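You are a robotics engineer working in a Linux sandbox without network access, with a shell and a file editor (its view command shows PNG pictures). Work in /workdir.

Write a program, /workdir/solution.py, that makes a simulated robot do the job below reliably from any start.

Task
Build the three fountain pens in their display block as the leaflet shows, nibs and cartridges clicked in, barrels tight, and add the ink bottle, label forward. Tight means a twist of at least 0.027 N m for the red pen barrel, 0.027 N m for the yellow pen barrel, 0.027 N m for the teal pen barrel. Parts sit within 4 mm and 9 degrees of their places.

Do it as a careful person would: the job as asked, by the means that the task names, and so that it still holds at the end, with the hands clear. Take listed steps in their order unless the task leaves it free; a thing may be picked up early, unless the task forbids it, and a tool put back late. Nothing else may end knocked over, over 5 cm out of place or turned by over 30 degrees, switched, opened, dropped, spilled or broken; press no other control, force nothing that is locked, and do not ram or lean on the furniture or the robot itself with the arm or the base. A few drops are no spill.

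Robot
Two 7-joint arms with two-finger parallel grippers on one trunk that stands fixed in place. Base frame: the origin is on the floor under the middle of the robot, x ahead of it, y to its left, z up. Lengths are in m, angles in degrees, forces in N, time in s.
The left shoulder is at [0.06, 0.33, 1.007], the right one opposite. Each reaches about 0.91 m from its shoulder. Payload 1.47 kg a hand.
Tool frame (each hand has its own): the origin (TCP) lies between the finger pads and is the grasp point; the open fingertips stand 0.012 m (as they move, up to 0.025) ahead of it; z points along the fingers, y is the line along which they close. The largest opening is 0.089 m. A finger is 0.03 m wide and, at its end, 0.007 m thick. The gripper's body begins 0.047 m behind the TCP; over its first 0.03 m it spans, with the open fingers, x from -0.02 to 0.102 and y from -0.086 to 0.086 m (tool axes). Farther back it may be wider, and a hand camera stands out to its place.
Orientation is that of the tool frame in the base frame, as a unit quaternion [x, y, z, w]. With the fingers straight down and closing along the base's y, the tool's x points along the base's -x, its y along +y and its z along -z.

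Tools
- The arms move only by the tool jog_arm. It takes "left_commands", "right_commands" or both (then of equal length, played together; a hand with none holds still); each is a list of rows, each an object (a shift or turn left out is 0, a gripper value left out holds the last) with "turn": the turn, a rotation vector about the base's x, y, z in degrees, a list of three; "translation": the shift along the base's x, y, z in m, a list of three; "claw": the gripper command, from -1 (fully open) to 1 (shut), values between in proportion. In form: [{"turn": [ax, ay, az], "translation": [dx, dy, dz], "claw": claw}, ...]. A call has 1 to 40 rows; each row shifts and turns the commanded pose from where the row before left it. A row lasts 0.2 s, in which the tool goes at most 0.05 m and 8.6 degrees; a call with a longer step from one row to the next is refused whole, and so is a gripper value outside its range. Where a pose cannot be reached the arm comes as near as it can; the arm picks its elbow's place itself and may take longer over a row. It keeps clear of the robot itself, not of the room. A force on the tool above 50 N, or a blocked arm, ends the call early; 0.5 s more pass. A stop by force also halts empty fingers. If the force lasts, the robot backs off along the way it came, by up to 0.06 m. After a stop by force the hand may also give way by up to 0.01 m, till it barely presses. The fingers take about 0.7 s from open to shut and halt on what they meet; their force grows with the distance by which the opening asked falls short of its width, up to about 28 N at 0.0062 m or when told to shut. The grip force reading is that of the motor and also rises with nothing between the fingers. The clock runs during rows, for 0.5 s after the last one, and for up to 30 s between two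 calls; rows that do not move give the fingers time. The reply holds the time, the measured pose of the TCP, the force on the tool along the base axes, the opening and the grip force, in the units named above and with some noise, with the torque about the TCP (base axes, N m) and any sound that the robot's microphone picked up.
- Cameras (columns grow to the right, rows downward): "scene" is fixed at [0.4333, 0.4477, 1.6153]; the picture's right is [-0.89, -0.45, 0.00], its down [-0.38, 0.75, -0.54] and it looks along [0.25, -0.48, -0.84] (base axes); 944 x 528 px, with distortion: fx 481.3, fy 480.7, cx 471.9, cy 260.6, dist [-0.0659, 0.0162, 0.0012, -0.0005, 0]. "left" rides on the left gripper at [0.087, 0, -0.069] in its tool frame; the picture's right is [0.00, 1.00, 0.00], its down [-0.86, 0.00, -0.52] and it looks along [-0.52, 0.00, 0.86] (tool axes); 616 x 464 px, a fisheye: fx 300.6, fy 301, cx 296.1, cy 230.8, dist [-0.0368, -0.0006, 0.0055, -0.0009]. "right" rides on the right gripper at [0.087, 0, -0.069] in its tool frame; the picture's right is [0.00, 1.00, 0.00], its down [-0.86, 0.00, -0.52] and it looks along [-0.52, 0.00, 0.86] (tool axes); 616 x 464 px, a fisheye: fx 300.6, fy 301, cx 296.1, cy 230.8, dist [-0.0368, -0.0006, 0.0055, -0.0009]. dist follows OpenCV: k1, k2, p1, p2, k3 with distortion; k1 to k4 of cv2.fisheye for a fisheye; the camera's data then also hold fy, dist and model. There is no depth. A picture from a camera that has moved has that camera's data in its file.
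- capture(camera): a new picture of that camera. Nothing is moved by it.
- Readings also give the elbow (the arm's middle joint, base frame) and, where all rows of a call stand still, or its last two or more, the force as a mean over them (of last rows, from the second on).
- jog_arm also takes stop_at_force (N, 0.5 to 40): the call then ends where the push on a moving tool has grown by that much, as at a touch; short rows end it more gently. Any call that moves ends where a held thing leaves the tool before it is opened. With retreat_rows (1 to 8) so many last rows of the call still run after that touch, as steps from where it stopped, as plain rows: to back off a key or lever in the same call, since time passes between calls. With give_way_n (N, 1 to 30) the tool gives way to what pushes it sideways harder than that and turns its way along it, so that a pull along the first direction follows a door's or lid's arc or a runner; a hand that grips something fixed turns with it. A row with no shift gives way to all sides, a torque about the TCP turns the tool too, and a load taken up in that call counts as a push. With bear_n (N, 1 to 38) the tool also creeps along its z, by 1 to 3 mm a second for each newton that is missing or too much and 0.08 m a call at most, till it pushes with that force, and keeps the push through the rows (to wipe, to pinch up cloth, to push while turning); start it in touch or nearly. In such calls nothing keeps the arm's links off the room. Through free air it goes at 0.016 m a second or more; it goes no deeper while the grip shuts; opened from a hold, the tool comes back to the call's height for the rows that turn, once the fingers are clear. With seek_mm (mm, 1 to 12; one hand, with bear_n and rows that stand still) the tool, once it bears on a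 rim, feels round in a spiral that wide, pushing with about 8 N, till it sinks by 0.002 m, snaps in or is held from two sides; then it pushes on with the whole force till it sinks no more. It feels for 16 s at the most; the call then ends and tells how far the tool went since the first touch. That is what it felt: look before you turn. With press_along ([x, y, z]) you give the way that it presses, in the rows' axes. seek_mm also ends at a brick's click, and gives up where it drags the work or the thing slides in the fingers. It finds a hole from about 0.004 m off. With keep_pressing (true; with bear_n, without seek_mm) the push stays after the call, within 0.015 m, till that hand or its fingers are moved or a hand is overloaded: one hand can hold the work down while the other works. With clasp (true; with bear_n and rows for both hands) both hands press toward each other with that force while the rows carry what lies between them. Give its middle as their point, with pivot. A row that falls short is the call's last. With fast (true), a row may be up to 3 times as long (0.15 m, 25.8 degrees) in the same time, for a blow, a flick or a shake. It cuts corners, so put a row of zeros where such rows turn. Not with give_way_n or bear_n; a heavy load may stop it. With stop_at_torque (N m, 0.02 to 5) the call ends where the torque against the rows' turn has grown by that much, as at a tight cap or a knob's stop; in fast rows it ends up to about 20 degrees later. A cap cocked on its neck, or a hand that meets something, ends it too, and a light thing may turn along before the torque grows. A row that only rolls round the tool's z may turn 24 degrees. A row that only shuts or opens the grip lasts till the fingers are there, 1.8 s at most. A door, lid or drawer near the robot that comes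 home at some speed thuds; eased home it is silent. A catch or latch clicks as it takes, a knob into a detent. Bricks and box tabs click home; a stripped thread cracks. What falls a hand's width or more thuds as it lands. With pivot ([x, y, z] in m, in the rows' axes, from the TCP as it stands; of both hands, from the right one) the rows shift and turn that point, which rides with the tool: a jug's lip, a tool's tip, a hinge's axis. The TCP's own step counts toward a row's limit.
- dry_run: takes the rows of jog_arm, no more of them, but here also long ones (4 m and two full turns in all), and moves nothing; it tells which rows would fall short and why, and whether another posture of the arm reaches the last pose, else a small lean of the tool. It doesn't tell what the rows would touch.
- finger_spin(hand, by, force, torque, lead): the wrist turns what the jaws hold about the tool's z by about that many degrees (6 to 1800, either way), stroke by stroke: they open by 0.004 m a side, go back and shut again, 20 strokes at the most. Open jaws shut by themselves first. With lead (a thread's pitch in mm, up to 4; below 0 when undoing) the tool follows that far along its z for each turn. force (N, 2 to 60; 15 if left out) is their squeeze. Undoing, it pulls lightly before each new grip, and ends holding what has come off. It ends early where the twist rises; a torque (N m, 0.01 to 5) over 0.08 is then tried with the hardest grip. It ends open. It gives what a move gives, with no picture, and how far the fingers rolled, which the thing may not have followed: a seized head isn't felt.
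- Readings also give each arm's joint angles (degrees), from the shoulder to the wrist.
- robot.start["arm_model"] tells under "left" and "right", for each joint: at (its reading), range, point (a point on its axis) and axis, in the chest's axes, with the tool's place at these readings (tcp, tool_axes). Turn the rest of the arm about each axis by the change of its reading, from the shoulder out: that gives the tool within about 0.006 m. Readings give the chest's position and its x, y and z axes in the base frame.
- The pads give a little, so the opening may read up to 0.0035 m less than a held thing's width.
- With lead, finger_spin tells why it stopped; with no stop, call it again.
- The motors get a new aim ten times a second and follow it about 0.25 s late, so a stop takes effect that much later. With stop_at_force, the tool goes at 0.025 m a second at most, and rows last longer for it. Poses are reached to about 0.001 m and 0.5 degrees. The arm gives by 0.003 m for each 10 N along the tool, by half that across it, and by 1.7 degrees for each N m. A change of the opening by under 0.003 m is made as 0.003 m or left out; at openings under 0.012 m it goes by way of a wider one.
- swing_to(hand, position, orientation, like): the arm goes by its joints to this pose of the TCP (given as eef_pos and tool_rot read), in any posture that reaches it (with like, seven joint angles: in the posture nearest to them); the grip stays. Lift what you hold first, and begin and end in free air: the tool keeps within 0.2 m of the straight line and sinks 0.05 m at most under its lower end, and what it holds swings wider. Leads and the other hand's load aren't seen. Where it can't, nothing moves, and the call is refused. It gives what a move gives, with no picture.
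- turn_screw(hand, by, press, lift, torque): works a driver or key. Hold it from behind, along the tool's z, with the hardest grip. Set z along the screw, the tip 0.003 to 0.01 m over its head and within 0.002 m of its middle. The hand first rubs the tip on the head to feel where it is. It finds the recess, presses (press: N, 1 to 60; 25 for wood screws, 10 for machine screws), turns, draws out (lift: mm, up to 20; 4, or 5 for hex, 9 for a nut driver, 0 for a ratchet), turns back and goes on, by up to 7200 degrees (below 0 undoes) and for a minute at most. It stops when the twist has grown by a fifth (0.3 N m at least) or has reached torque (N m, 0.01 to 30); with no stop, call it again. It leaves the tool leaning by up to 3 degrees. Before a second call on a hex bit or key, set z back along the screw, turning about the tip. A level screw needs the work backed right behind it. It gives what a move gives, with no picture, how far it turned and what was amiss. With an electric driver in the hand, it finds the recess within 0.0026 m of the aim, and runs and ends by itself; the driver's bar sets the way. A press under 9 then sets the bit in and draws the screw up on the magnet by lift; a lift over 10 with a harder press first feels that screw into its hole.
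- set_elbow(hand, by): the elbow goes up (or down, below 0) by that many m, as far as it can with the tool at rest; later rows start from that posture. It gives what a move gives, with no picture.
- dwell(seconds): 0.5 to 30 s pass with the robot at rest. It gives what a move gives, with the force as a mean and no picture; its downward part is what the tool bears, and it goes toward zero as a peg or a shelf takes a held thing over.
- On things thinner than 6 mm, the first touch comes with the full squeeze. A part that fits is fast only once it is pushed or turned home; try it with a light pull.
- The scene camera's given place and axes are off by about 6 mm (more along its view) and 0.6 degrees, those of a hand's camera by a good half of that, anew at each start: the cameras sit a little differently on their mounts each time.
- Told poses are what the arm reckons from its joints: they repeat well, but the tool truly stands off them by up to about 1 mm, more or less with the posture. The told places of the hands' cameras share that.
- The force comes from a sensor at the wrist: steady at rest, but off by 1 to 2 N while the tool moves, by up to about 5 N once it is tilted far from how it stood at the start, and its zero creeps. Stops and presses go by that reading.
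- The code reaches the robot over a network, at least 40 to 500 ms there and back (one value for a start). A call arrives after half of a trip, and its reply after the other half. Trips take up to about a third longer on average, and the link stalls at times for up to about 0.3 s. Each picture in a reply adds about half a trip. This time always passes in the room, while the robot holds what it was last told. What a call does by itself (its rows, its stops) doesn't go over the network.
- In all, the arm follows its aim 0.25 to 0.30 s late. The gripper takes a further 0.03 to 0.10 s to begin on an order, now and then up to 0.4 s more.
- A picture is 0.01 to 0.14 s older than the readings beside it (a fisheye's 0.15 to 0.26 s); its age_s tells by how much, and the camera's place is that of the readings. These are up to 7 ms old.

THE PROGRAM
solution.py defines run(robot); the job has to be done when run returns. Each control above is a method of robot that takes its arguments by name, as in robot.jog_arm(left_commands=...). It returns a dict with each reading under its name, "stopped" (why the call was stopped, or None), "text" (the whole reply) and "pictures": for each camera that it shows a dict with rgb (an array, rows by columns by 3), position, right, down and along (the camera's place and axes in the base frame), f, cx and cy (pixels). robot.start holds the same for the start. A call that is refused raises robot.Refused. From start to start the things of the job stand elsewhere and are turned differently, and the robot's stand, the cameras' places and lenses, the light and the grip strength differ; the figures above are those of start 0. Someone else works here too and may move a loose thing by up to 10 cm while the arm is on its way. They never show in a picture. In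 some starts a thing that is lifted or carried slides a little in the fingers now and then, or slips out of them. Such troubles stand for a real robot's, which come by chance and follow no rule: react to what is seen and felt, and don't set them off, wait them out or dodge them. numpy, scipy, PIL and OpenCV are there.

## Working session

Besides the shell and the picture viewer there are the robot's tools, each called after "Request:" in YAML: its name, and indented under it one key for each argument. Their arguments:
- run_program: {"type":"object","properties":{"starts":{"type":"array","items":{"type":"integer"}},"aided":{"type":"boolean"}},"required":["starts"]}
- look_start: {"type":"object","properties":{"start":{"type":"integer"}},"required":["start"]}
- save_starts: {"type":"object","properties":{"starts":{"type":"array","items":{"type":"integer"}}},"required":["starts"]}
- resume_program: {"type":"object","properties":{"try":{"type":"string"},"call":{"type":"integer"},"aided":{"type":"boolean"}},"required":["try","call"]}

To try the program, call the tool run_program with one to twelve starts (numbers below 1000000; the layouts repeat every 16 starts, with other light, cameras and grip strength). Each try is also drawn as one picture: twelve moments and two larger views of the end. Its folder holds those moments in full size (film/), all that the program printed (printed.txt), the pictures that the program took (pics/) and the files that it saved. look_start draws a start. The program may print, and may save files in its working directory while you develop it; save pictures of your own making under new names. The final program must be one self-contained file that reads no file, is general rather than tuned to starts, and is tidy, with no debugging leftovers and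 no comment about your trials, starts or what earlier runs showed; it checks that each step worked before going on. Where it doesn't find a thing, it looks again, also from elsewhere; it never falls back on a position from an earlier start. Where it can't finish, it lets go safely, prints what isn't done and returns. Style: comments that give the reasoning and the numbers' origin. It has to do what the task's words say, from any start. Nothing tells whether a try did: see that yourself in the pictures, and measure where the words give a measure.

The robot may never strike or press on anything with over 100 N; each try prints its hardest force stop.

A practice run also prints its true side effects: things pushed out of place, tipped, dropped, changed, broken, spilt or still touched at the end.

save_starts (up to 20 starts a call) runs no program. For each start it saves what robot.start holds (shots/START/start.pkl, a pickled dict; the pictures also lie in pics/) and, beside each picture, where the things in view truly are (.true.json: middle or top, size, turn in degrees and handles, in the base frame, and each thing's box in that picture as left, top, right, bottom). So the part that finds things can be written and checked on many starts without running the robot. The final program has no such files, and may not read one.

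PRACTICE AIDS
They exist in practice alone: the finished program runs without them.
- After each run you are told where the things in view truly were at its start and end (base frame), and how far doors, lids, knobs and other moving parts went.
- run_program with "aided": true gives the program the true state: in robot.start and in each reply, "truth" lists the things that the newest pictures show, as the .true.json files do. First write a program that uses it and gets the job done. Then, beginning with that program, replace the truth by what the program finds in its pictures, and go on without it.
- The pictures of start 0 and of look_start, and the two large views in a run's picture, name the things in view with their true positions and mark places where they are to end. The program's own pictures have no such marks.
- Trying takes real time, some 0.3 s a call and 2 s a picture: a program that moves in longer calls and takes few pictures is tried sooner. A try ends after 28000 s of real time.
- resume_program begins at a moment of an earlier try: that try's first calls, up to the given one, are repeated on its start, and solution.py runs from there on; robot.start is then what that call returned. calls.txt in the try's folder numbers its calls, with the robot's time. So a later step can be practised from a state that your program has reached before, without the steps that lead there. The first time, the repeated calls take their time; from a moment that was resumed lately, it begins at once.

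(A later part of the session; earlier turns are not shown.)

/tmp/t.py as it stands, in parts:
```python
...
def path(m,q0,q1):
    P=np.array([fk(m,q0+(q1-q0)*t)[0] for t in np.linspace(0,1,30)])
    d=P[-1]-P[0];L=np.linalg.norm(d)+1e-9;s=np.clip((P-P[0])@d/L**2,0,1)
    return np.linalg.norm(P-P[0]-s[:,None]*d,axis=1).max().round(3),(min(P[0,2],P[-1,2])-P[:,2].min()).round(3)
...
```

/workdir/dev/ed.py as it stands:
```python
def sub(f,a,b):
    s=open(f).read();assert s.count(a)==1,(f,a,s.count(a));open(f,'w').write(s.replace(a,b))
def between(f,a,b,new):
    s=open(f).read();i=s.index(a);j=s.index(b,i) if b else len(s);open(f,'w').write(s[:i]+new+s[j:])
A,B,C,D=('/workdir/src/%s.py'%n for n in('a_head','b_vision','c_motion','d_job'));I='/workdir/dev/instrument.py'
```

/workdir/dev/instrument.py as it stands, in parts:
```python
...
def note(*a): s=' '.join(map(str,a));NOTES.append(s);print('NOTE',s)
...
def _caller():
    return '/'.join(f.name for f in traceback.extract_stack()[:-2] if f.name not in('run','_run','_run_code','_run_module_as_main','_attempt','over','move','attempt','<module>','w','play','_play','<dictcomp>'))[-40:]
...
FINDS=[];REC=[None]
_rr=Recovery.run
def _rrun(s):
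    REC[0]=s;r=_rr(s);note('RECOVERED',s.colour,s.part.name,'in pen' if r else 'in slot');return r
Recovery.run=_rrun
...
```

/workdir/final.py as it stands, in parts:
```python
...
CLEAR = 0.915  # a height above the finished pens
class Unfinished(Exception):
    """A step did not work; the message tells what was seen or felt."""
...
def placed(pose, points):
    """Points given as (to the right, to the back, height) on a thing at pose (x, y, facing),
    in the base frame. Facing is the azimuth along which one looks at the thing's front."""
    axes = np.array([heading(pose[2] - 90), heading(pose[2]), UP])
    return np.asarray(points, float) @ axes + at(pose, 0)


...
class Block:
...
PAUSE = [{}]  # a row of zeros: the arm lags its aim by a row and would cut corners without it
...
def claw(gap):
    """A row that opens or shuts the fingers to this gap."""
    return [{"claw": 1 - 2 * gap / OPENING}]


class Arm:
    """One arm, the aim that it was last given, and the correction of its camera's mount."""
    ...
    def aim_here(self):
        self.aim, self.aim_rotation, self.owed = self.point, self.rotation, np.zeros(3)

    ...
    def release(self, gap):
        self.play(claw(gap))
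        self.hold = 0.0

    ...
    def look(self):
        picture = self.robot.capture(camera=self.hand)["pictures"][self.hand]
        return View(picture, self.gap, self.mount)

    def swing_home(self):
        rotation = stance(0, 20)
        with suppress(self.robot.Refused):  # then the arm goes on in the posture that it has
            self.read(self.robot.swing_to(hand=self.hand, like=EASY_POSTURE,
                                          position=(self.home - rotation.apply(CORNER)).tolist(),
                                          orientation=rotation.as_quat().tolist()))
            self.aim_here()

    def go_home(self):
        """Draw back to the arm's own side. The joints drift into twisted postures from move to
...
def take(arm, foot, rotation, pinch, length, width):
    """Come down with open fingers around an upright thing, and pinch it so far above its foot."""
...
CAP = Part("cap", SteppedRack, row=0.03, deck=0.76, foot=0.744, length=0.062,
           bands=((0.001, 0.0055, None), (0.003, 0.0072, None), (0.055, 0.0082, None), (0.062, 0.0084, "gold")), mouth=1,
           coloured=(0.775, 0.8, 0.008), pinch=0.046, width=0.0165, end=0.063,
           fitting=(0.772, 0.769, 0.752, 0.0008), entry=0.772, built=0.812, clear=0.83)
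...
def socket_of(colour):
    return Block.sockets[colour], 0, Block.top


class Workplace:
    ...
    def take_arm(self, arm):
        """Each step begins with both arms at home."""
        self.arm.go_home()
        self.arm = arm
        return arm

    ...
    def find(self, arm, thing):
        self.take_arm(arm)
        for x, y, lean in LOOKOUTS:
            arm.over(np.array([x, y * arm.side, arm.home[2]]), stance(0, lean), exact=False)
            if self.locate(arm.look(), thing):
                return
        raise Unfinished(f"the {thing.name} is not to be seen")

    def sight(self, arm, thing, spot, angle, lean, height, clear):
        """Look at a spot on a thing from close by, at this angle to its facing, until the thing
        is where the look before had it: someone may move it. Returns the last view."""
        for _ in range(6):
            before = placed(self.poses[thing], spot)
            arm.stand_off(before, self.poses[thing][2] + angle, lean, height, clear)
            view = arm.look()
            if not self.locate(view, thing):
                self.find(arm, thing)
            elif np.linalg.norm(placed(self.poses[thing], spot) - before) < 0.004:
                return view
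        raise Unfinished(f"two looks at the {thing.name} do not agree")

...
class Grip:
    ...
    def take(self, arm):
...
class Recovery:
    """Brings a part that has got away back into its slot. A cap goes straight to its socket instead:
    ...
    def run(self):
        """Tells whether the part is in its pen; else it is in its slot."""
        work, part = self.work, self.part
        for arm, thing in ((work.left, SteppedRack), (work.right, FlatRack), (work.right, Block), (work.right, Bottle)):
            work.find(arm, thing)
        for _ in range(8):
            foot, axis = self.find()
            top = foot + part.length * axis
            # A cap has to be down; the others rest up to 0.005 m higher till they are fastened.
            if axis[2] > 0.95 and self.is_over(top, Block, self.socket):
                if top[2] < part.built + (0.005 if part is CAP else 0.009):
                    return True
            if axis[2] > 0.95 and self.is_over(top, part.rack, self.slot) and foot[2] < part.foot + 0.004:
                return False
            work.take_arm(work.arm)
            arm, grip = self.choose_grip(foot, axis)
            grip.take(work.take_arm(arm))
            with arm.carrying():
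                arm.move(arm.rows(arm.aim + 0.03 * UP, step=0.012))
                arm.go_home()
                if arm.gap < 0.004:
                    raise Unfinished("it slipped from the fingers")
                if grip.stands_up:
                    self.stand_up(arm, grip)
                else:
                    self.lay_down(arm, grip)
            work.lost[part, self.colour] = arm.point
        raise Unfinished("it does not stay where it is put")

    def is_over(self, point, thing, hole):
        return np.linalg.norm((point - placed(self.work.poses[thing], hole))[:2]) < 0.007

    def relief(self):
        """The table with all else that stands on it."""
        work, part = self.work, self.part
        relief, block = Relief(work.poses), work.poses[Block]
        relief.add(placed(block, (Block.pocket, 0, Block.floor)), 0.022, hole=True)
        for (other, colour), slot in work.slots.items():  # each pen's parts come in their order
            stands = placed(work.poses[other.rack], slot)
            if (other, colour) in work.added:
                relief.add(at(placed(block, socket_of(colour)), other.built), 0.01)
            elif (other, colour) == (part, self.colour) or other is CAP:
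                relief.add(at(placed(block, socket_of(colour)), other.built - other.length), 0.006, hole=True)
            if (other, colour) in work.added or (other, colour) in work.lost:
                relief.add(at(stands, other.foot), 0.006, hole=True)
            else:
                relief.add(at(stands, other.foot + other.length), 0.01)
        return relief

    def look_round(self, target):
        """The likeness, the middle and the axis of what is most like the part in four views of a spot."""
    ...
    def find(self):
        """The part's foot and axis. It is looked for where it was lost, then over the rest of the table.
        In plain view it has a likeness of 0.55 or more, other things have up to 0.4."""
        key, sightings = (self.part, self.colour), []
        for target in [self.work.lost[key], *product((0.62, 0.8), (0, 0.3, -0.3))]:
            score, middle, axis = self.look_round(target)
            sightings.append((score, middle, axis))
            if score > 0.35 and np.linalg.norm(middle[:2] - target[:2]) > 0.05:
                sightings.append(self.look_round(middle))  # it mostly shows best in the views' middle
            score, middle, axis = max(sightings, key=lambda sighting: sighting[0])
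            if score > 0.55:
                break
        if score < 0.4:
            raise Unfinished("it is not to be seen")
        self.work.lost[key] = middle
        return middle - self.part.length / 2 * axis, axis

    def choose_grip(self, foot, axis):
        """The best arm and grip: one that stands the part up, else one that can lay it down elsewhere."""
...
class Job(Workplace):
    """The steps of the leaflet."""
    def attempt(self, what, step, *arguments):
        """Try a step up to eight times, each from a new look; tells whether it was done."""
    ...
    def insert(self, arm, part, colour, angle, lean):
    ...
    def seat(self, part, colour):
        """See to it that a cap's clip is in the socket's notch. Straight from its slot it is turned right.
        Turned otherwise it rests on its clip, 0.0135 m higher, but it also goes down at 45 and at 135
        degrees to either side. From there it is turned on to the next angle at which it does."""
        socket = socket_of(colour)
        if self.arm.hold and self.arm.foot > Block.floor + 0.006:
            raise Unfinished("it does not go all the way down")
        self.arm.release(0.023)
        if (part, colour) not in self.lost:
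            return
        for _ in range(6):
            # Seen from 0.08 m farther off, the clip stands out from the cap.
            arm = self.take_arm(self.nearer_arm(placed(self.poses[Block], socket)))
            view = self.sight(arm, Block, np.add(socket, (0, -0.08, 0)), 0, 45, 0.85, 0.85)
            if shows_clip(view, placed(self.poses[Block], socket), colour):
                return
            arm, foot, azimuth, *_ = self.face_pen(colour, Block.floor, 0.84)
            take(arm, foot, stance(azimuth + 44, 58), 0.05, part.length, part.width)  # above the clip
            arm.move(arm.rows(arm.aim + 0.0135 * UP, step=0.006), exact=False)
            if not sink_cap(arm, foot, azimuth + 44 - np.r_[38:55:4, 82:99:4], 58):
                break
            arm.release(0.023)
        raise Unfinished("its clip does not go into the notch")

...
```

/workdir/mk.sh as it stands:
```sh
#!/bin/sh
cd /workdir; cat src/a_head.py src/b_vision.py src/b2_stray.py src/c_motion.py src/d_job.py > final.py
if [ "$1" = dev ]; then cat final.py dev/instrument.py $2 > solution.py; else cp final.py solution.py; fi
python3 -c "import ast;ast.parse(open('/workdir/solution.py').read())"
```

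View /workdir/runs/045_start81/film.png

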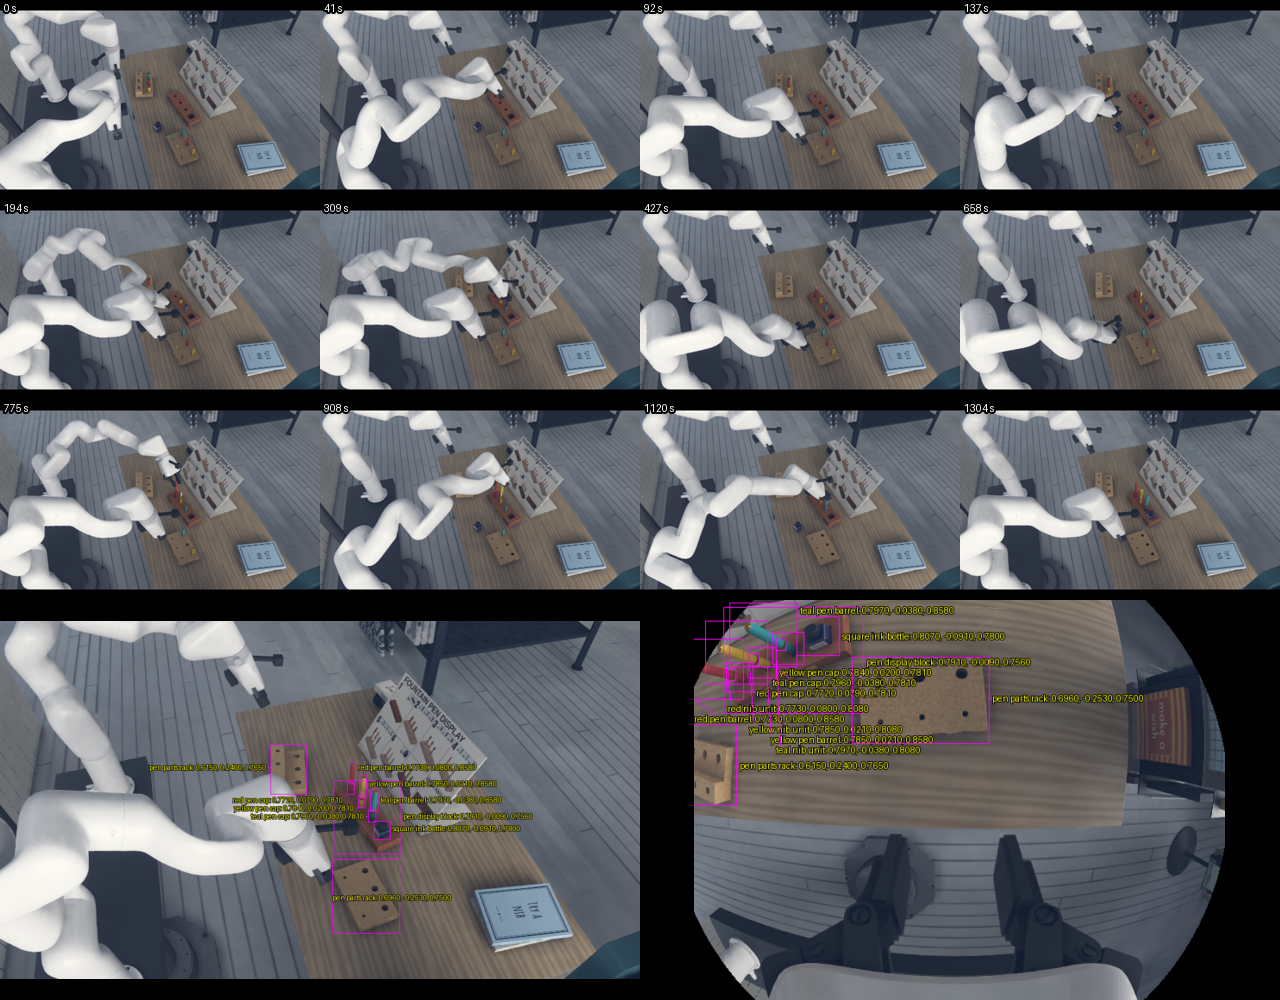

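```bash
cd /workdir; python3 - <<'E'
import sys;sys.path.insert(0,'dev')
from ed import *
between(D,'''        for _ in range(8):
            foot, axis = self.find()''','''            grip.take(work.take_arm(arm))''','''        for _ in range(8):
            middle, axis = self.find()
            if self.is_in_pen(middle, axis) or self.is_in_slot(middle, axis):
                return self.is_in_pen(middle, axis)
            work.take_arm(work.arm)
            arm, grip = self.choose_grip(middle - part.length / 2 * axis, axis)
''')
between(D,'    def is_over(self','    def relief(self)','''    def stands(self, middle, axis, thing, hole, highest):
        """Whether the part, lying so, is upright in this hole with its top no higher than that."""
        top = middle + self.part.length / 2 * axis
        aside = np.linalg.norm((top - placed(self.work.poses[thing], hole))[:2])
        return axis[2] > 0.95 and aside < 0.007 and top[2] < highest

    def is_in_pen(self, middle, axis):
        # A cap has to be down; the others rest up to 0.005 m higher till they are fastened.
        return self.stands(middle, axis, Block, self.socket, self.part.built + (0.005 if self.part is CAP else 0.009))

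    def is_in_slot(self, middle, axis):
        return self.stands(middle, axis, self.part.rack, self.slot, self.part.foot + self.part.length + 0.004)

''')
sub(D,'''"""The part's foot and axis. It is''','''"""The part's middle and axis. It is''')
sub(D,'        return middle - self.part.length / 2 * axis, axis\n','        return middle, axis\n')
between(D,'''        socket = socket_of(colour)
        if self.arm.hold and''','''        for _ in range(6):
            # Seen from''','''        socket, recovery = socket_of(colour), Recovery(self, part, colour)
        caught = self.arm.hold and self.arm.foot > Block.floor + 0.006
        self.arm.release(0.023)  # one that has caught in the socket's mouth then slides down by itself
        if caught and not recovery.is_in_pen(*recovery.look_round(self.arm.point)[1:]):
            raise Unfinished("it does not go all the way down")
        if (part, colour) not in self.lost:
            return
''')
sub(I,'''_rr=Recovery.run
def _rrun(s):
    REC[0]=s;r=_rr(s)''','''_rr=Recovery.run;_lr=Recovery.look_round
def _lround(s,t): REC[0]=s;return _lr(s,t)
Recovery.look_round=_lround
def _rrun(s):
    r=_rr(s)''')
E
cat > dev/x6.py <<'E'

# ---- bottle only, dropped while carried
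import zlib
SHOW=8
RNG=[None];TODO=[1]
_p2=Arm.play
def _play2(s,rows,**k):
    c=_caller()
    if TODO and s.hold and s.gap>0.004 and c.endswith('stand_off'):
        TODO.pop();n=RNG[0].integers(1,len(rows))
        rows=[dict(r) for r in rows[:n+2]];rows[n].update(claw(s.gap+0.006)[0])
        _p2(s,rows);_p2(s,2*PAUSE);r=_p2(s,claw(0)) if s.point[2]>0.805 else _p2(s,PAUSE);s.aim_here();r['stopped']='the held thing left the tool'
        s.gap=min(s.gap,0.001)
        note('DROP',s.point.round(3),n);return r
    return _p2(s,rows,**k)
Arm.play=_play2
def _run(robot):
    RNG[0]=np.random.default_rng(zlib.crc32(robot.start['pictures']['left']['rgb'].tobytes()))
    job=Job(robot)
    for arm in (job.left,job.right): arm.swing_home()
    job.attempt('rack',job.survey,FlatRack)
    ok=job.attempt('bottle',job.add_bottle);job.arm.go_home()
    job.arm.look();print('end',ok,TR['square ink bottle'])
E
./mk.sh dev dev/x6.py; grep -n "is_over" -r src dev/t24.py; grep -h "add_bottle" runs/045_start75/log.txt | cut -c1-140
```

```text
dev/t24.py:23:    if a[2]>0.95 and (rec.is_over(m,Block,socket_of(s['colour'])) or rec.is_over(m,part.rack,rec.slot)): return r,i,s,'home',True,m,a
===== ink bottle add_bottle
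add_bottle/take_arm/go_home r 859.9 p [ 0.5538 -0.3001  0.9942] foot 0.9942 e [-1.2 -0.1 -0.8] F [-0.4, 0.1, 0.1] M [-0.02, -0.07, 0.01] g 0
add_bottle/release r 862.9 p [ 0.5553 -0.2997  0.9952] foot 0.9952 e [0.  0.  0.1] F [0.1, 0.0, 0.0] M [0.0, -0.03, 0.0] g 0.0604 0.1 q [  2
add_bottle/find r 863.8 p [ 0.5542 -0.3     0.9953] foot 0.9953 e [-0.8 -0.   0.2] F [0.1, 0.1, -0.3] M [-0.02, -0.03, -0.01] g 0.0604 0.0 q
add_bottle/face_label/sight/stand_off r 866.6 p [ 0.4823 -0.2361  0.8599] foot 0.8599 e [ 0.2 -0.2 -0.1] F [-0.1, 0.0, -0.3] M [-0.01, -0.07
add_bottle/take r 869.2 p [ 0.5626 -0.2296  0.8094] foot 0.8094 e [-0.4  0.  -0.6] F [-0.1, 0.1, -0.3] M [-0.05, -0.08, 0.0] g 0.0604 0.1 q 
add_bottle/take/feel r 872.1 p [ 0.5628 -0.2298  0.7661] foot 0.7661 e [-0.1 -0.2  0.1] F [0.1, 0.2, 0.2] M [-0.04, 0.0, 0.0] g 0.0604 0.1 q
add_bottle/take r 874.0 p [ 0.5626 -0.2301  0.7662] foot 0.7662 e [-0.3 -0.5  0.2] F [0.0, 0.6, 0.2] M [-0.03, 0.0, -0.02] g 0.0348 27.5 q [
add_bottle/sight/stand_off r 876.4 p [ 0.6685 -0.098   0.8106] foot 0.7844 e [ 0.2 -0.6 -0.6] F [-0.2, 0.4, -0.5] M [-0.04, -0.03, -0.04] g 
add_bottle r 878.2 p [ 0.7382 -0.1008  0.8038] foot 0.7776 e [-0.3 -0.2 -0.4] F [-0.1, -0.1, -1.1] M [0.0, -0.05, 0.01] g 0.0348 28.4 q [-13
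add_bottle/peck/feel r 879.6 p [ 0.7388 -0.1004  0.7983] foot 0.7721 e [ 0.4  0.3 22.1] F [0.2, 0.2, -0.3] M [-0.03, -0.05, -0.02] g 0.0348 
add_bottle/peck r 880.9 p [ 0.738  -0.101   0.8035] foot 0.7773 e [ 0.3 -0.   0.2] F [0.0, 0.0, -1.1] M [-0.01, -0.04, -0.01] g 0.0348 27.8 
add_bottle/peck/feel r 882.2 p [ 0.7377 -0.1006  0.7977] foot 0.7715 e [-0.1  0.4 21.5] F [-0.2, 0.1, -0.9] M [-0.01, -0.05, 0.0] g 0.0348 2
add_bottle/peck r 883.5 p [ 0.739  -0.1012  0.8037] foot 0.7775 e [-0.3  0.4  0.5] F [0.0, -0.1, -1.1] M [0.01, -0.03, 0.02] g 0.0348 27.3 q
add_bottle/peck/feel r 885.0 p [ 0.7398 -0.101   0.7981] foot 0.7719 e [ 0.6  0.5 21.9] F [0.2, 0.1, 0.1] M [0.0, -0.04, 0.0] g 0.0348 27.9 
add_bottle/peck r 886.3 p [ 0.7388 -0.0997  0.8041] foot 0.7779 e [ 0.3 -0.4  0.9] F [0.0, 0.2, -0.7] M [-0.02, -0.01, -0.03] g 0.0348 27.8 
add_bottle/peck/feel r 887.7 p [ 0.7397 -0.0992  0.7981] foot 0.7719 e [ 1.1  0.1 21.9] F [0.1, -0.3, 0.1] M [0.02, -0.03, 0.03] g 0.0348 27
add_bottle/peck r 889.0 p [ 0.7381 -0.1019  0.8041] foot 0.7779 e [-0.2  0.1  0.9] F [0.0, 0.3, -1.0] M [-0.03, -0.03, -0.02] g 0.0348 27.9 
add_bottle/peck/feel r 890.4 p [ 0.7388 -0.1015  0.7981] foot 0.7719 e [ 0.6  0.5 21.9] F [0.2, 0.1, -0.1] M [0.0, -0.03, -0.01] g 0.0348 27
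add_bottle/peck r 891.7 p [ 0.7374 -0.0995  0.8036] foot 0.7774 e [-0.3 -0.2  0.4] F [0.0, 0.2, -1.0] M [-0.02, -0.03, -0.01] g 0.0348 27.1 
add_bottle/peck/feel r 893.0 p [ 0.7372 -0.0998  0.7967] foot 0.7705 e [-0.3 -0.5 20.5] F [-0.3, -0.4, -1.1] M [-0.02, -0.02, 0.02] g 0.0348
add_bottle/peck r 894.3 p [ 0.737  -0.1019  0.8038] foot 0.7776 e [-0.1 -0.1  0.6] F [-0.5, 0.2, -0.7] M [-0.03, -0.07, -0.01] g 0.0348 27.8
add_bottle/peck/feel r 895.8 p [ 0.7371 -0.1021  0.7968] foot 0.7706 e [ 0.1 -0.2 20.6] F [-0.3, 0.1, -0.8] M [-0.01, -0.04, -0.01] g 0.0348
add_bottle/peck r 897.0 p [ 0.7383 -0.0986  0.8036] foot 0.7774 e [0.  0.1 0.4] F [-0.2, 0.2, -1.3] M [-0.03, -0.08, -0.01] g 0.0348 27.5 q 
add_bottle/peck/feel r 898.5 p [ 0.7387 -0.0984  0.7983] foot 0.7721 e [ 0.4  0.2 22.1] F [0.0, 0.3, 0.0] M [0.0, -0.03, -0.01] g 0.0348 27.
add_bottle/peck r 899.7 p [ 0.7391 -0.1032  0.8034] foot 0.7772 e [ 0.  -0.4  0.1] F [-0.1, 0.3, -1.0] M [-0.03, -0.04, -0.02] g 0.0348 28.1
add_bottle/peck/feel r 901.2 p [ 0.74   -0.1029  0.798 ] foot 0.7718 e [ 0.9  0.  21.8] F [0.0, 0.4, -0.3] M [0.02, -0.12, 0.0] g 0.0348 27.
add_bottle/peck r 902.4 p [ 0.7404 -0.1002  0.8033] foot 0.7771 e [-0.3  0.1  0.1] F [0.0, 0.3, -1.1] M [-0.05, -0.05, -0.01] g 0.0348 28.1 
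add_bottle/peck/feel r 903.8 p [ 0.7411 -0.1     0.798 ] foot 0.7718 e [ 0.5  0.2 21.8] F [0.4, 0.2, 0.4] M [0.0, -0.07, -0.01] g 0.0348 27.
add_bottle/peck r 905.1 p [ 0.7363 -0.1     0.8039] foot 0.7777 e [0.2 0.7 0.7] F [0.2, 0.1, -0.9] M [-0.02, -0.01, 0.0] g 0.0348 27.7 q [-1
add_bottle/peck/feel r 906.6 p [ 0.7365 -0.1005  0.7947] foot 0.7685 e [ 0.4 -0.  18.5] F [-0.6, -0.3, -0.8] M [0.0, -0.01, 0.02] g 0.0348 2
add_bottle/peck r 907.9 p [ 0.7379 -0.1027  0.8048] foot 0.7786 e [-0.2  0.3  1.6] F [-0.2, 0.4, -0.9] M [-0.04, -0.05, -0.02] g 0.0348 27.6
add_bottle/peck/feel r 909.3 p [ 0.7386 -0.1028  0.7981] foot 0.7719 e [ 0.6  0.1 21.9] F [0.5, 0.1, 0.2] M [0.01, -0.07, 0.0] g 0.0348 28.3
add_bottle/peck r 910.6 p [ 0.737  -0.0993  0.8037] foot 0.7775 e [ 0.1 -0.8  0.5] F [-0.3, -0.1, -1.3] M [0.01, -0.09, 0.01] g 0.0348 27.8 
add_bottle/peck/feel r 912.0 p [ 0.7369 -0.0986  0.7981] foot 0.7719 e [-0.   0.1 21.9] F [-0.1, 0.0, 0.2] M [0.02, -0.02, 0.02] g 0.0348 27
add_bottle/peck r 913.5 p [ 0.741  -0.1016  0.8038] foot 0.7776 e [0.1 0.1 0.6] F [-0.2, 0.0, -0.9] M [-0.02, -0.06, 0.0] g 0.0348 27.6 q [-
add_bottle/peck/feel r 914.9 p [ 0.7415 -0.1012  0.7981] foot 0.7719 e [ 0.6  0.4 21.9] F [0.1, 0.0, 0.1] M [0.01, -0.06, 0.0] g 0.0348 28.3
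add_bottle/peck r 916.2 p [ 0.736 -0.102  0.804] foot 0.7778 e [ 0.3 -0.1  0.8] F [-0.1, 0.2, -0.7] M [-0.03, -0.02, -0.01] g 0.0348 27.7 q 
add_bottle/peck/feel r 918.2 p [ 0.7359 -0.1015  0.7763] foot 0.7501 e [0.1 0.4 0.1] F [0.2, 0.1, -0.6] M [-0.01, -0.02, 0.0] g 0.0348 28.1 
add_bottle/release r 919.5 p [ 0.7359 -0.1014  0.7764] foot 0.7502 e [0.1 0.5 0.2] F [0.0, 0.0, 0.0] M [0.0, -0.03, 0.01] g 0.0431 0.2 q [-1
add_bottle r 920.8 p [ 0.7354 -0.102   0.8202] foot 0.8202 e [-0.4 -0.1  0.2] F [0.1, -0.4, -0.3] M [0.04, -0.04, 0.04] g 0.0431 0.1 q [-133
```

```bash
cd /workdir; cat > dev/pecks.py <<'E'
import sys,collections
C=collections.defaultdict(list)
for r in sys.argv[1:]:
    step=None;n=0
    for l in list(open(r+'/log.txt'))+['===== end']:
        if l.startswith('====='):
            if step and n: C[step].append(n)
            step=l.split()[2] if len(l.split())>3 else None;n=0
        elif 'peck/feel' in l[:60]: n+=1
for k,v in C.items(): print(k,sorted(v))
E
python3 dev/pecks.py runs/045_*
```

```text
cap [1, 1, 1, 1, 1, 1, 1, 1, 1, 1, 1, 1, 1, 1, 1, 1, 1, 1, 1, 1, 1, 1, 1, 1, 1, 1, 1, 1, 1, 1]
nib [1, 1, 1, 1, 1, 1, 1, 1, 1, 1, 1, 1, 1, 1, 1, 1, 1, 1, 1, 1, 1, 1, 1, 1, 1, 1, 1, 1, 1, 1]
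cartridge [1, 1, 1, 1, 1, 1, 1, 1, 1, 1, 1, 1, 1, 1, 1, 2, 2, 2, 2, 3, 3, 3, 3, 4, 5, 5, 6, 7, 7, 10]
barrel [1, 1, 1, 1, 1, 1, 1, 1, 1, 1, 1, 1, 1, 2, 2, 2, 2, 2, 4, 4, 4, 5, 5, 5, 6, 6, 6, 6, 7, 13]
bottle [1, 1, 1, 1, 1, 2, 3, 7, 9, 15]
```

Request:
run_program:
  starts: [0,1,2,3,4,5,6,7]
  aided: true

```text
start 0: the program ran to its end; ended at 135 s after 93 calls; force stops 0; side effects: none; picture: runs/046_start0/film.png
truly, at the start (base frame, m): pen display block middle [0.775, 0.008, 0.756], turned -94.0 degrees; red pen cap middle [0.712, 0.273, 0.775], turned -105.0 degrees; yellow pen cap middle [0.697, 0.215, 0.775], turned -105.0 degrees; teal pen cap middle [0.727, 0.331, 0.775], turned -105.0 degrees; square ink bottle middle [0.578, -0.17, 0.77], turned -58.0 degrees; red nib unit middle [0.637, 0.231, 0.785], turned -105.0 degrees; red ink cartridge middle [0.705, -0.338, 0.769], turned -84.0 degrees; red pen barrel middle [0.758, -0.272, 0.785], turned -84.0 degrees; yellow nib unit middle [0.668, 0.347, 0.785], turned -105.0 degrees; yellow ink cartridge middle [0.699, -0.278, 0.769], turned -84.0 degrees; yellow pen barrel middle [0.765, -0.331, 0.785], turned -84.0 degrees; teal nib unit middle [0.652, 0.289, 0.785], turned -105.0 degrees; teal ink cartridge middle [0.692, -0.219, 0.769], turned -84.0 degrees; teal pen barrel middle [0.752, -0.212, 0.785], turned -84.0 degrees; pen parts rack middle [0.684, 0.281, 0.765], turned -105.0 degrees; pen parts rack middle [0.729, -0.275, 0.75], turned -84.0 degrees
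truly, at the end (base frame, m): pen display block middle [0.775, 0.008, 0.756], turned -94.0 degrees; red pen cap middle [0.712, 0.273, 0.775], turned -105.0 degrees; yellow pen cap middle [0.697, 0.215, 0.775], turned -105.0 degrees; teal pen cap middle [0.727, 0.331, 0.775], turned -105.0 degrees; square ink bottle middle [0.769, -0.077, 0.78], turned -94.0 degrees; red nib unit middle [0.637, 0.231, 0.785], turned -105.0 degrees; red ink cartridge middle [0.705, -0.338, 0.769], turned -84.0 degrees; red pen barrel middle [0.758, -0.272, 0.785], turned -84.0 degrees; yellow nib unit middle [0.668, 0.347, 0.785], turned -105.0 degrees; yellow ink cartridge middle [0.699, -0.278, 0.769], turned -84.0 degrees; yellow pen barrel middle [0.765, -0.331, 0.785], turned -84.0 degrees; teal nib unit middle [0.652, 0.289, 0.785], turned -105.0 degrees; teal ink cartridge middle [0.692, -0.219, 0.769], turned -84.0 degrees; teal pen barrel middle [0.752, -0.212, 0.785], turned -84.0 degrees; pen parts rack middle [0.684, 0.281, 0.765], turned -105.0 degrees; pen parts rack middle [0.729, -0.275, 0.75], turned -84.0 degrees
DROP [ 0.644 -0.111  0.811] 4
UNFINISHED bottle add_bottle the held thing left the tool end True {'name': 'square ink bottle', 'centre': [0.769, -0.077, 0.78], 'size': [0.035, 0.035, 0.061

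start 1: the program ran to its end; ended at 84 s after 57 calls; force stops 0; side effects: none; picture: runs/046_start1/film.png
truly, at the start (base frame, m): pen display block middle [0.791, -0.009, 0.756], turned -78.0 degrees; red pen cap middle [0.643, 0.234, 0.775], turned -103.0 degrees; yellow pen cap middle [0.63, 0.176, 0.775], turned -103.0 degrees; teal pen cap middle [0.657, 0.292, 0.775], turned -103.0 degrees; square ink bottle middle [0.607, -0.105, 0.77], turned -72.0 degrees; red nib unit middle [0.57, 0.19, 0.785], turned -103.0 degrees; red ink cartridge middle [0.671, -0.316, 0.769], turned -85.0 degrees; red pen barrel middle [0.725, -0.251, 0.785], turned -85.0 degrees; yellow nib unit middle [0.597, 0.306, 0.785], turned -103.0 degrees; yellow ink cartridge middle [0.666, -0.256, 0.769], turned -85.0 degrees; yellow pen barrel middle [0.731, -0.311, 0.785], turned -85.0 degrees; teal nib unit middle [0.583, 0.248, 0.785], turned -103.0 degrees; teal ink cartridge middle [0.661, -0.196, 0.769], turned -85.0 degrees; teal pen barrel middle [0.72, -0.191, 0.785], turned -85.0 degrees; pen parts rack middle [0.696, -0.254, 0.75], turned -85.0 degrees
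truly, at the end (base frame, m): pen display block middle [0.791, -0.009, 0.756], turned -78.0 degrees; red pen cap middle [0.643, 0.234, 0.775], turned -103.0 degrees; yellow pen cap middle [0.63, 0.176, 0.775], turned -103.0 degrees; teal pen cap middle [0.657, 0.292, 0.775], turned -103.0 degrees; square ink bottle middle [0.809, -0.091, 0.78], turned -78.0 degrees; red nib unit middle [0.57, 0.19, 0.785], turned -103.0 degrees; red ink cartridge middle [0.671, -0.316, 0.769], turned -85.0 degrees; red pen barrel middle [0.725, -0.251, 0.785], turned -85.0 degrees; yellow nib unit middle [0.597, 0.306, 0.785], turned -103.0 degrees; yellow ink cartridge middle [0.666, -0.256, 0.769], turned -85.0 degrees; yellow pen barrel middle [0.731, -0.311, 0.785], turned -85.0 degrees; teal nib unit middle [0.583, 0.248, 0.785], turned -103.0 degrees; teal ink cartridge middle [0.661, -0.196, 0.769], turned -85.0 degrees; teal pen barrel middle [0.72, -0.191, 0.785], turned -85.0 degrees; pen parts rack middle [0.615, 0.241, 0.765], turned -103.0 degrees; pen parts rack middle [0.696, -0.254, 0.75], turned -85.0 degrees
DROP [ 0.73  -0.107  0.81 ] 5
UNFINISHED bottle add_bottle the held thing left the tool end True {'name': 'square ink bottle', 'centre': [0.809, -0.091, 0.78], 'size': [0.035, 0.035, 0.061

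start 2: the program ran to its end; ended at 173 s after 107 calls; force stops 0; side effects: none; picture: runs/046_start2/film.png
truly, at the start (base frame, m): pen display block middle [0.689, -0.001, 0.756], turned -69.0 degrees; red pen cap middle [0.737, 0.28, 0.775], turned -98.0 degrees; yellow pen cap middle [0.729, 0.22, 0.775], turned -98.0 degrees; teal pen cap middle [0.745, 0.339, 0.775], turned -98.0 degrees; square ink bottle middle [0.581, -0.23, 0.77], turned -47.0 degrees; red nib unit middle [0.668, 0.229, 0.785], turned -98.0 degrees; red ink cartridge middle [0.704, -0.331, 0.769], turned -114.0 degrees; red pen barrel middle [0.784, -0.301, 0.785], turned -114.0 degrees; yellow nib unit middle [0.684, 0.348, 0.785], turned -98.0 degrees; yellow ink cartridge middle [0.729, -0.276, 0.769], turned -114.0 degrees; yellow pen barrel middle [0.759, -0.356, 0.785], turned -114.0 degrees; teal nib unit middle [0.676, 0.288, 0.785], turned -98.0 degrees; teal ink cartridge middle [0.753, -0.222, 0.769], turned -114.0 degrees; teal pen barrel middle [0.808, -0.246, 0.785], turned -114.0 degrees
truly, at the end (base frame, m): pen display block middle [0.689, -0.001, 0.756], turned -69.0 degrees; red pen cap middle [0.737, 0.28, 0.775], turned -98.0 degrees; yellow pen cap middle [0.729, 0.22, 0.775], turned -98.0 degrees; teal pen cap middle [0.745, 0.339, 0.775], turned -98.0 degrees; square ink bottle middle [0.644, -0.234, 0.757], turned 125.0 degrees; red nib unit middle [0.668, 0.229, 0.785], turned -98.0 degrees; red ink cartridge middle [0.704, -0.331, 0.769], turned -114.0 degrees; red pen barrel middle [0.784, -0.301, 0.785], turned -114.0 degrees; yellow nib unit middle [0.684, 0.348, 0.785], turned -98.0 degrees; yellow ink cartridge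 middle [0.729, -0.276, 0.769], turned -114.0 degrees; yellow pen barrel middle [0.759, -0.356, 0.785], turned -114.0 degrees; teal nib unit middle [0.676, 0.288, 0.785], turned -98.0 degrees; teal ink cartridge middle [0.753, -0.222, 0.769], turned -114.0 degrees; teal pen barrel middle [0.808, -0.246, 0.785], turned -114.0 degrees; pen parts rack middle [0.709, 0.284, 0.765], turned -98.0 degrees; pen parts rack middle [0.756, -0.289, 0.75], turned -114.0 degrees
DROP [ 0.631 -0.139  0.812] 4
UNFINISHED bottle add_bottle the held thing left the tool
UNFINISHED bottle add_bottle it was not between the fingers
UNFINISHED bottle add_bottle it was not between the fingers
UNFINISHED bottle add_bottle it was not between the fingers
UNFINISHED bottle add_bottle it was not between the fingers
UNFINISHED bottle add_bottle it was not between the fingers
UNFINISHED bottle add_bottle it was not between the fingers end False {'name': 'square ink bottle', 'centre': [0.644, -0.234, 0.757], 'size': [0.035, 0.035, 0.0

start 3: the program ran to its end; ended at 80 s after 50 calls; force stops 0; side effects: none; picture: runs/046_start3/film.png
truly, at the start (base frame, m): pen display block middle [0.739, 0.003, 0.756], turned -63.0 degrees; red pen cap middle [0.726, 0.285, 0.775], turned -57.0 degrees; yellow pen cap middle [0.759, 0.235, 0.775], turned -57.0 degrees; teal pen cap middle [0.694, 0.335, 0.775], turned -57.0 degrees; square ink bottle middle [0.555, -0.118, 0.77], turned -89.0 degrees; red nib unit middle [0.707, 0.201, 0.785], turned -57.0 degrees; red ink cartridge middle [0.67, -0.33, 0.769], turned -120.0 degrees; red pen barrel middle [0.752, -0.308, 0.785], turned -120.0 degrees; yellow nib unit middle [0.642, 0.302, 0.785], turned -57.0 degrees;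 yellow ink cartridge middle [0.7, -0.278, 0.769], turned -120.0 degrees; yellow pen barrel middle [0.722, -0.36, 0.785], turned -120.0 degrees; teal nib unit middle [0.674, 0.252, 0.785], turned -57.0 degrees; teal ink cartridge middle [0.729, -0.226, 0.769], turned -120.0 degrees; teal pen barrel middle [0.781, -0.256, 0.785], turned -120.0 degrees; pack of birthday cards middle [0.566, -0.87, 0.95], turned -90.0 degrees; pack of birthday cards middle [0.7, -0.737, 1.197], turned 180.0 degrees
truly, at the end (base frame, m): pen display block middle [0.739, 0.003, 0.756], turned -63.0 degrees; red pen cap middle [0.726, 0.285, 0.775], turned -57.0 degrees; yellow pen cap middle [0.759, 0.235, 0.775], turned -57.0 degrees; teal pen cap middle [0.694, 0.335, 0.775], turned -57.0 degrees; square ink bottle middle [0.778, -0.072, 0.78], turned -63.0 degrees; red nib unit middle [0.707, 0.201, 0.785], turned -57.0 degrees; red ink cartridge middle [0.67, -0.33, 0.769], turned -120.0 degrees; red pen barrel middle [0.752, -0.308, 0.785], turned -120.0 degrees; yellow nib unit middle [0.642, 0.302, 0.785], turned -57.0 degrees; yellow ink cartridge middle [0.7, -0.278, 0.769], turned -120.0 degrees; yellow pen barrel middle [0.722, -0.36, 0.785], turned -120.0 degrees; teal nib unit middle [0.674, 0.252, 0.785], turned -57.0 degrees; teal ink cartridge middle [0.729, -0.226, 0.769], turned -120.0 degrees; teal pen barrel middle [0.781, -0.256, 0.785], turned -120.0 degrees; pen parts rack middle [0.702, 0.269, 0.765], turned -57.0 degrees; pen parts rack middle [0.726, -0.293, 0.75], turned -120.0 degrees
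DROP [ 0.645 -0.111  0.811] 4
UNFINISHED bottle add_bottle the held thing left the tool end True {'name': 'square ink bottle', 'centre': [0.778, -0.072, 0.78], 'size': [0.035, 0.035, 0.061

start 4: the program ran to its end; ended at 197 s after 117 calls; force stops 0; side effects: none; picture: runs/046_start4/film.png
truly, at the start (base frame, m): pen display block middle [0.696, 0.024, 0.756], turned -96.0 degrees; red pen cap middle [0.705, 0.262, 0.775], turned -93.0 degrees; yellow pen cap middle [0.702, 0.202, 0.775], turned -93.0 degrees; teal pen cap middle [0.707, 0.322, 0.775], turned -93.0 degrees; square ink bottle middle [0.574, -0.187, 0.77], turned -55.0 degrees; red nib unit middle [0.64, 0.205, 0.785], turned -93.0 degrees; red ink cartridge middle [0.729, -0.305, 0.769], turned -99.0 degrees; red pen barrel middle [0.798, -0.255, 0.785], turned -99.0 degrees; yellow nib unit middle [0.646, 0.325, 0.785], turned -93.0 degrees; yellow ink cartridge middle [0.739, -0.245, 0.769], turned -99.0 degrees; yellow pen barrel middle [0.788, -0.314, 0.785], turned -99.0 degrees; teal nib unit middle [0.643, 0.265, 0.785], turned -93.0 degrees; teal ink cartridge middle [0.748, -0.186, 0.769], turned -99.0 degrees; teal pen barrel middle [0.807, -0.196, 0.785], turned -99.0 degrees
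truly, at the end (base frame, m): pen display block middle [0.696, 0.024, 0.756], turned -96.0 degrees; red pen cap middle [0.705, 0.262, 0.775], turned -93.0 degrees; yellow pen cap middle [0.702, 0.202, 0.775], turned -93.0 degrees; teal pen cap middle [0.707, 0.322, 0.775], turned -93.0 degrees; square ink bottle middle [0.61, -0.198, 0.757], turned 111.0 degrees; red nib unit middle [0.64, 0.205, 0.785], turned -93.0 degrees; red ink cartridge middle [0.729, -0.305, 0.769], turned -99.0 degrees; red pen barrel middle [0.798, -0.255, 0.785], turned -99.0 degrees; yellow nib unit middle [0.646, 0.325, 0.785], turned -93.0 degrees; yellow ink cartridge middle [0.739, -0.245, 0.769], turned -99.0 degrees; yellow pen barrel middle [0.788, -0.314, 0.785], turned -99.0 degrees; teal nib unit middle [0.643, 0.265, 0.785], turned -93.0 degrees; teal ink cartridge middle [0.748, -0.186, 0.769], turned -99.0 degrees; teal pen barrel middle [0.807, -0.196, 0.785], turned -99.0 degrees; pen parts rack middle [0.676, 0.263, 0.765], turned -93.0 degrees; pen parts rack middle [0.768, -0.25, 0.75], turned -99.0 degrees
DROP [ 0.596 -0.098  0.811] 5
UNFINISHED bottle add_bottle the held thing left the tool
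UNFINISHED bottle add_bottle it was not between the fingers
UNFINISHED bottle add_bottle it was not between the fingers
UNFINISHED bottle add_bottle it was not between the fingers
UNFINISHED bottle add_bottle it was not between the fingers
UNFINISHED bottle add_bottle it was not between the fingers
UNFINISHED bottle add_bottle it was not between the fingers end False {'name': 'square ink bottle', 'centre': [0.61, -0.198, 0.757], 'size': [0.035, 0.035, 0.06

start 5: the program ran to its end; ended at 63 s after 44 calls; force stops 0; side effects: none; picture: runs/046_start5/film.png
truly, at the start (base frame, m): pen display block middle [0.792, 0.004, 0.756], turned -102.0 degrees; red pen cap middle [0.634, 0.202, 0.775], turned -71.0 degrees; yellow pen cap middle [0.653, 0.145, 0.775], turned -71.0 degrees; teal pen cap middle [0.615, 0.259, 0.775], turned -71.0 degrees; square ink bottle middle [0.575, -0.245, 0.77], turned -49.0 degrees; red nib unit middle [0.595, 0.125, 0.785], turned -71.0 degrees; red ink cartridge middle [0.682, -0.353, 0.769], turned -107.0 degrees; red pen barrel middle [0.756, -0.312, 0.785], turned -107.0 degrees; yellow nib unit middle [0.556, 0.239, 0.785], turned -71.0 degrees; yellow ink cartridge middle [0.699, -0.295, 0.769], turned -107.0 degrees; yellow pen barrel middle [0.739, -0.37, 0.785], turned -107.0 degrees; teal nib unit middle [0.576, 0.182, 0.785], turned -71.0 degrees; teal ink cartridge middle [0.716, -0.238, 0.769], turned -107.0 degrees; teal pen barrel middle [0.773, -0.255, 0.785], turned -107.0 degrees; pen parts rack middle [0.607, 0.193, 0.765], turned -71.0 degrees
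truly, at the end (base frame, m): pen display block middle [0.792, 0.004, 0.756], turned -102.0 degrees; red pen cap middle [0.634, 0.202, 0.775], turned -71.0 degrees; yellow pen cap middle [0.653, 0.145, 0.775], turned -71.0 degrees; teal pen cap middle [0.615, 0.259, 0.775], turned -71.0 degrees; square ink bottle middle [0.689, -0.145, 0.757], turned -69.0 degrees; red nib unit middle [0.595, 0.125, 0.785], turned -71.0 degrees; red ink cartridge middle [0.682, -0.353, 0.769], turned -107.0 degrees; red pen barrel middle [0.756, -0.312, 0.785], turned -107.0 degrees; yellow nib unit middle [0.556, 0.239, 0.785], turned -71.0 degrees; yellow ink cartridge middle [0.699, -0.295, 0.769], turned -107.0 degrees; yellow pen barrel middle [0.739, -0.37, 0.785], turned -107.0 degrees; teal nib unit middle [0.576, 0.182, 0.785], turned -71.0 degrees; teal ink cartridge middle [0.716, -0.238, 0.769], turned -107.0 degrees; teal pen barrel middle [0.773, -0.255, 0.785], turned -107.0 degrees; pen parts rack middle [0.607, 0.193, 0.765], turned -71.0 degrees; pen parts rack middle [0.727, -0.304, 0.75], turned -107.0 degrees
DROP [ 0.662 -0.113  0.811] 6
UNFINISHED bottle add_bottle the held thing left the tool end True {'name': 'square ink bottle', 'centre': [0.689, -0.145, 0.757], 'size': [0.035, 0.035, 0.06

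start 6: the program ran to its end; ended at 139 s after 100 calls; force stops 0; side effects: none; picture: runs/046_start6/film.png
truly, at the start (base frame, m): pen display block middle [0.767, -0.022, 0.756], turned -113.0 degrees; red pen cap middle [0.685, 0.245, 0.775], turned -91.0 degrees; yellow pen cap middle [0.684, 0.185, 0.775], turned -91.0 degrees; teal pen cap middle [0.686, 0.305, 0.775], turned -91.0 degrees; square ink bottle middle [0.57, -0.24, 0.77], turned -80.0 degrees; red nib unit middle [0.622, 0.186, 0.785], turned -91.0 degrees; red ink cartridge middle [0.735, -0.347, 0.769], turned -68.0 degrees; red pen barrel middle [0.768, -0.268, 0.785], turned -68.0 degrees; yellow nib unit middle [0.624, 0.306, 0.785], turned -91.0 degrees; yellow ink cartridge middle [0.712, -0.291, 0.769], turned -68.0 degrees; yellow pen barrel middle [0.79, -0.324, 0.785], turned -68.0 degrees; teal nib unit middle [0.623, 0.246, 0.785], turned -91.0 degrees; teal ink cartridge middle [0.69, -0.235, 0.769], turned -68.0 degrees; teal pen barrel middle [0.745, -0.213, 0.785], turned -68.0 degrees; pen parts rack middle [0.74, -0.28, 0.75], turned -68.0 degrees
truly, at the end (base frame, m): pen display block middle [0.767, -0.022, 0.756], turned -113.0 degrees; red pen cap middle [0.685, 0.245, 0.775], turned -91.0 degrees; yellow pen cap middle [0.684, 0.185, 0.775], turned -91.0 degrees; teal pen cap middle [0.686, 0.305, 0.775], turned -91.0 degrees; square ink bottle middle [0.734, -0.1, 0.78], turned -113.0 degrees; red nib unit middle [0.622, 0.186, 0.785], turned -91.0 degrees; red ink cartridge middle [0.735, -0.347, 0.769], turned -68.0 degrees; red pen barrel middle [0.768, -0.268, 0.785], turned -68.0 degrees; yellow nib unit middle [0.624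, 0.306, 0.785], turned -91.0 degrees; yellow ink cartridge middle [0.712, -0.291, 0.769], turned -68.0 degrees; yellow pen barrel middle [0.79, -0.324, 0.785], turned -68.0 degrees; teal nib unit middle [0.623, 0.246, 0.785], turned -91.0 degrees; teal ink cartridge middle [0.69, -0.235, 0.769], turned -68.0 degrees; teal pen barrel middle [0.745, -0.213, 0.785], turned -68.0 degrees; pen parts rack middle [0.656, 0.246, 0.765], turned -91.0 degrees; pen parts rack middle [0.74, -0.28, 0.75], turned -68.0 degrees
DROP [ 0.644 -0.105  0.811] 5
UNFINISHED bottle add_bottle the held thing left the tool
UNFINISHED bottle add_bottle it was not between the fingers end True {'name': 'square ink bottle', 'centre': [0.734, -0.1, 0.78], 'size': [0.035, 0.035, 0.061],

start 7: the program ran to its end; ended at 100 s after 66 calls; force stops 0; side effects: none; picture: runs/046_start7/film.png
truly, at the start (base frame, m): pen display block middle [0.777, -0.014, 0.756], turned -102.0 degrees; red pen cap middle [0.641, 0.163, 0.775], turned -90.0 degrees; yellow pen cap middle [0.641, 0.103, 0.775], turned -90.0 degrees; teal pen cap middle [0.641, 0.223, 0.775], turned -90.0 degrees; square ink bottle middle [0.6, -0.116, 0.77], turned -96.0 degrees; red nib unit middle [0.58, 0.103, 0.785], turned -90.0 degrees; red ink cartridge middle [0.716, -0.372, 0.769], turned -76.0 degrees; red pen barrel middle [0.76, -0.3, 0.785], turned -76.0 degrees; yellow nib unit middle [0.58, 0.223, 0.785], turned -90.0 degrees; yellow ink cartridge middle [0.702, -0.314, 0.769], turned -76.0 degrees; yellow pen barrel middle [0.775, -0.358, 0.785], turned -76.0 degrees; teal nib unit middle [0.58, 0.163, 0.785], turned -90.0 degrees; teal ink cartridge middle [0.687, -0.256, 0.769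], turned -76.0 degrees; teal pen barrel middle [0.745, -0.241, 0.785], turned -76.0 degrees
truly, at the end (base frame, m): pen display block middle [0.777, -0.014, 0.756], turned -102.0 degrees; red pen cap middle [0.641, 0.163, 0.775], turned -90.0 degrees; yellow pen cap middle [0.641, 0.103, 0.775], turned -90.0 degrees; teal pen cap middle [0.641, 0.223, 0.775], turned -90.0 degrees; square ink bottle middle [0.759, -0.097, 0.78], turned -102.0 degrees; red nib unit middle [0.58, 0.103, 0.785], turned -90.0 degrees; red ink cartridge middle [0.716, -0.372, 0.769], turned -76.0 degrees; red pen barrel middle [0.76, -0.3, 0.785], turned -76.0 degrees; yellow nib unit middle [0.58, 0.223, 0.785], turned -90.0 degrees; yellow ink cartridge middle [0.702, -0.314, 0.769], turned -76.0 degrees; yellow pen barrel middle [0.775, -0.358, 0.785], turned -76.0 degrees; teal nib unit middle [0.58, 0.163, 0.785], turned -90.0 degrees; teal ink cartridge middle [0.687, -0.256, 0.769], turned -76.0 degrees; teal pen barrel middle [0.745, -0.241, 0.785], turned -76.0 degrees; pen parts rack middle [0.613, 0.163, 0.765], turned -90.0 degrees; pen parts rack middle [0.731, -0.307, 0.75], turned -76.0 degrees
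UNFINISHED bottle add_bottle it was not between the fingers
DROP [ 0.681 -0.08   0.811] 4
UNFINISHED bottle add_bottle the held thing left the tool end True {'name': 'square ink bottle', 'centre': [0.759, -0.097, 0.78], 'size': [0.035, 0.035, 0.061
```

```bash
cd /workdir; cat > dev/x7.py <<'E'

# ---- no drops of caps, no screwing, no bottle
DROP_P=0.5
for c in Block.sockets: PLAN[c+' cap add_part']=None
Job.tighten=lambda s,p,c:s.arm.release(0.023)
def _nob(s): s.sight(s.take_arm(s.right),Block,(0,0,Block.top),0,30,0.93,CLEAR)
Job.add_bottle=_nob
E
./mk.sh dev "dev/x2.py dev/x7.py"
```

```text
(no output)
```

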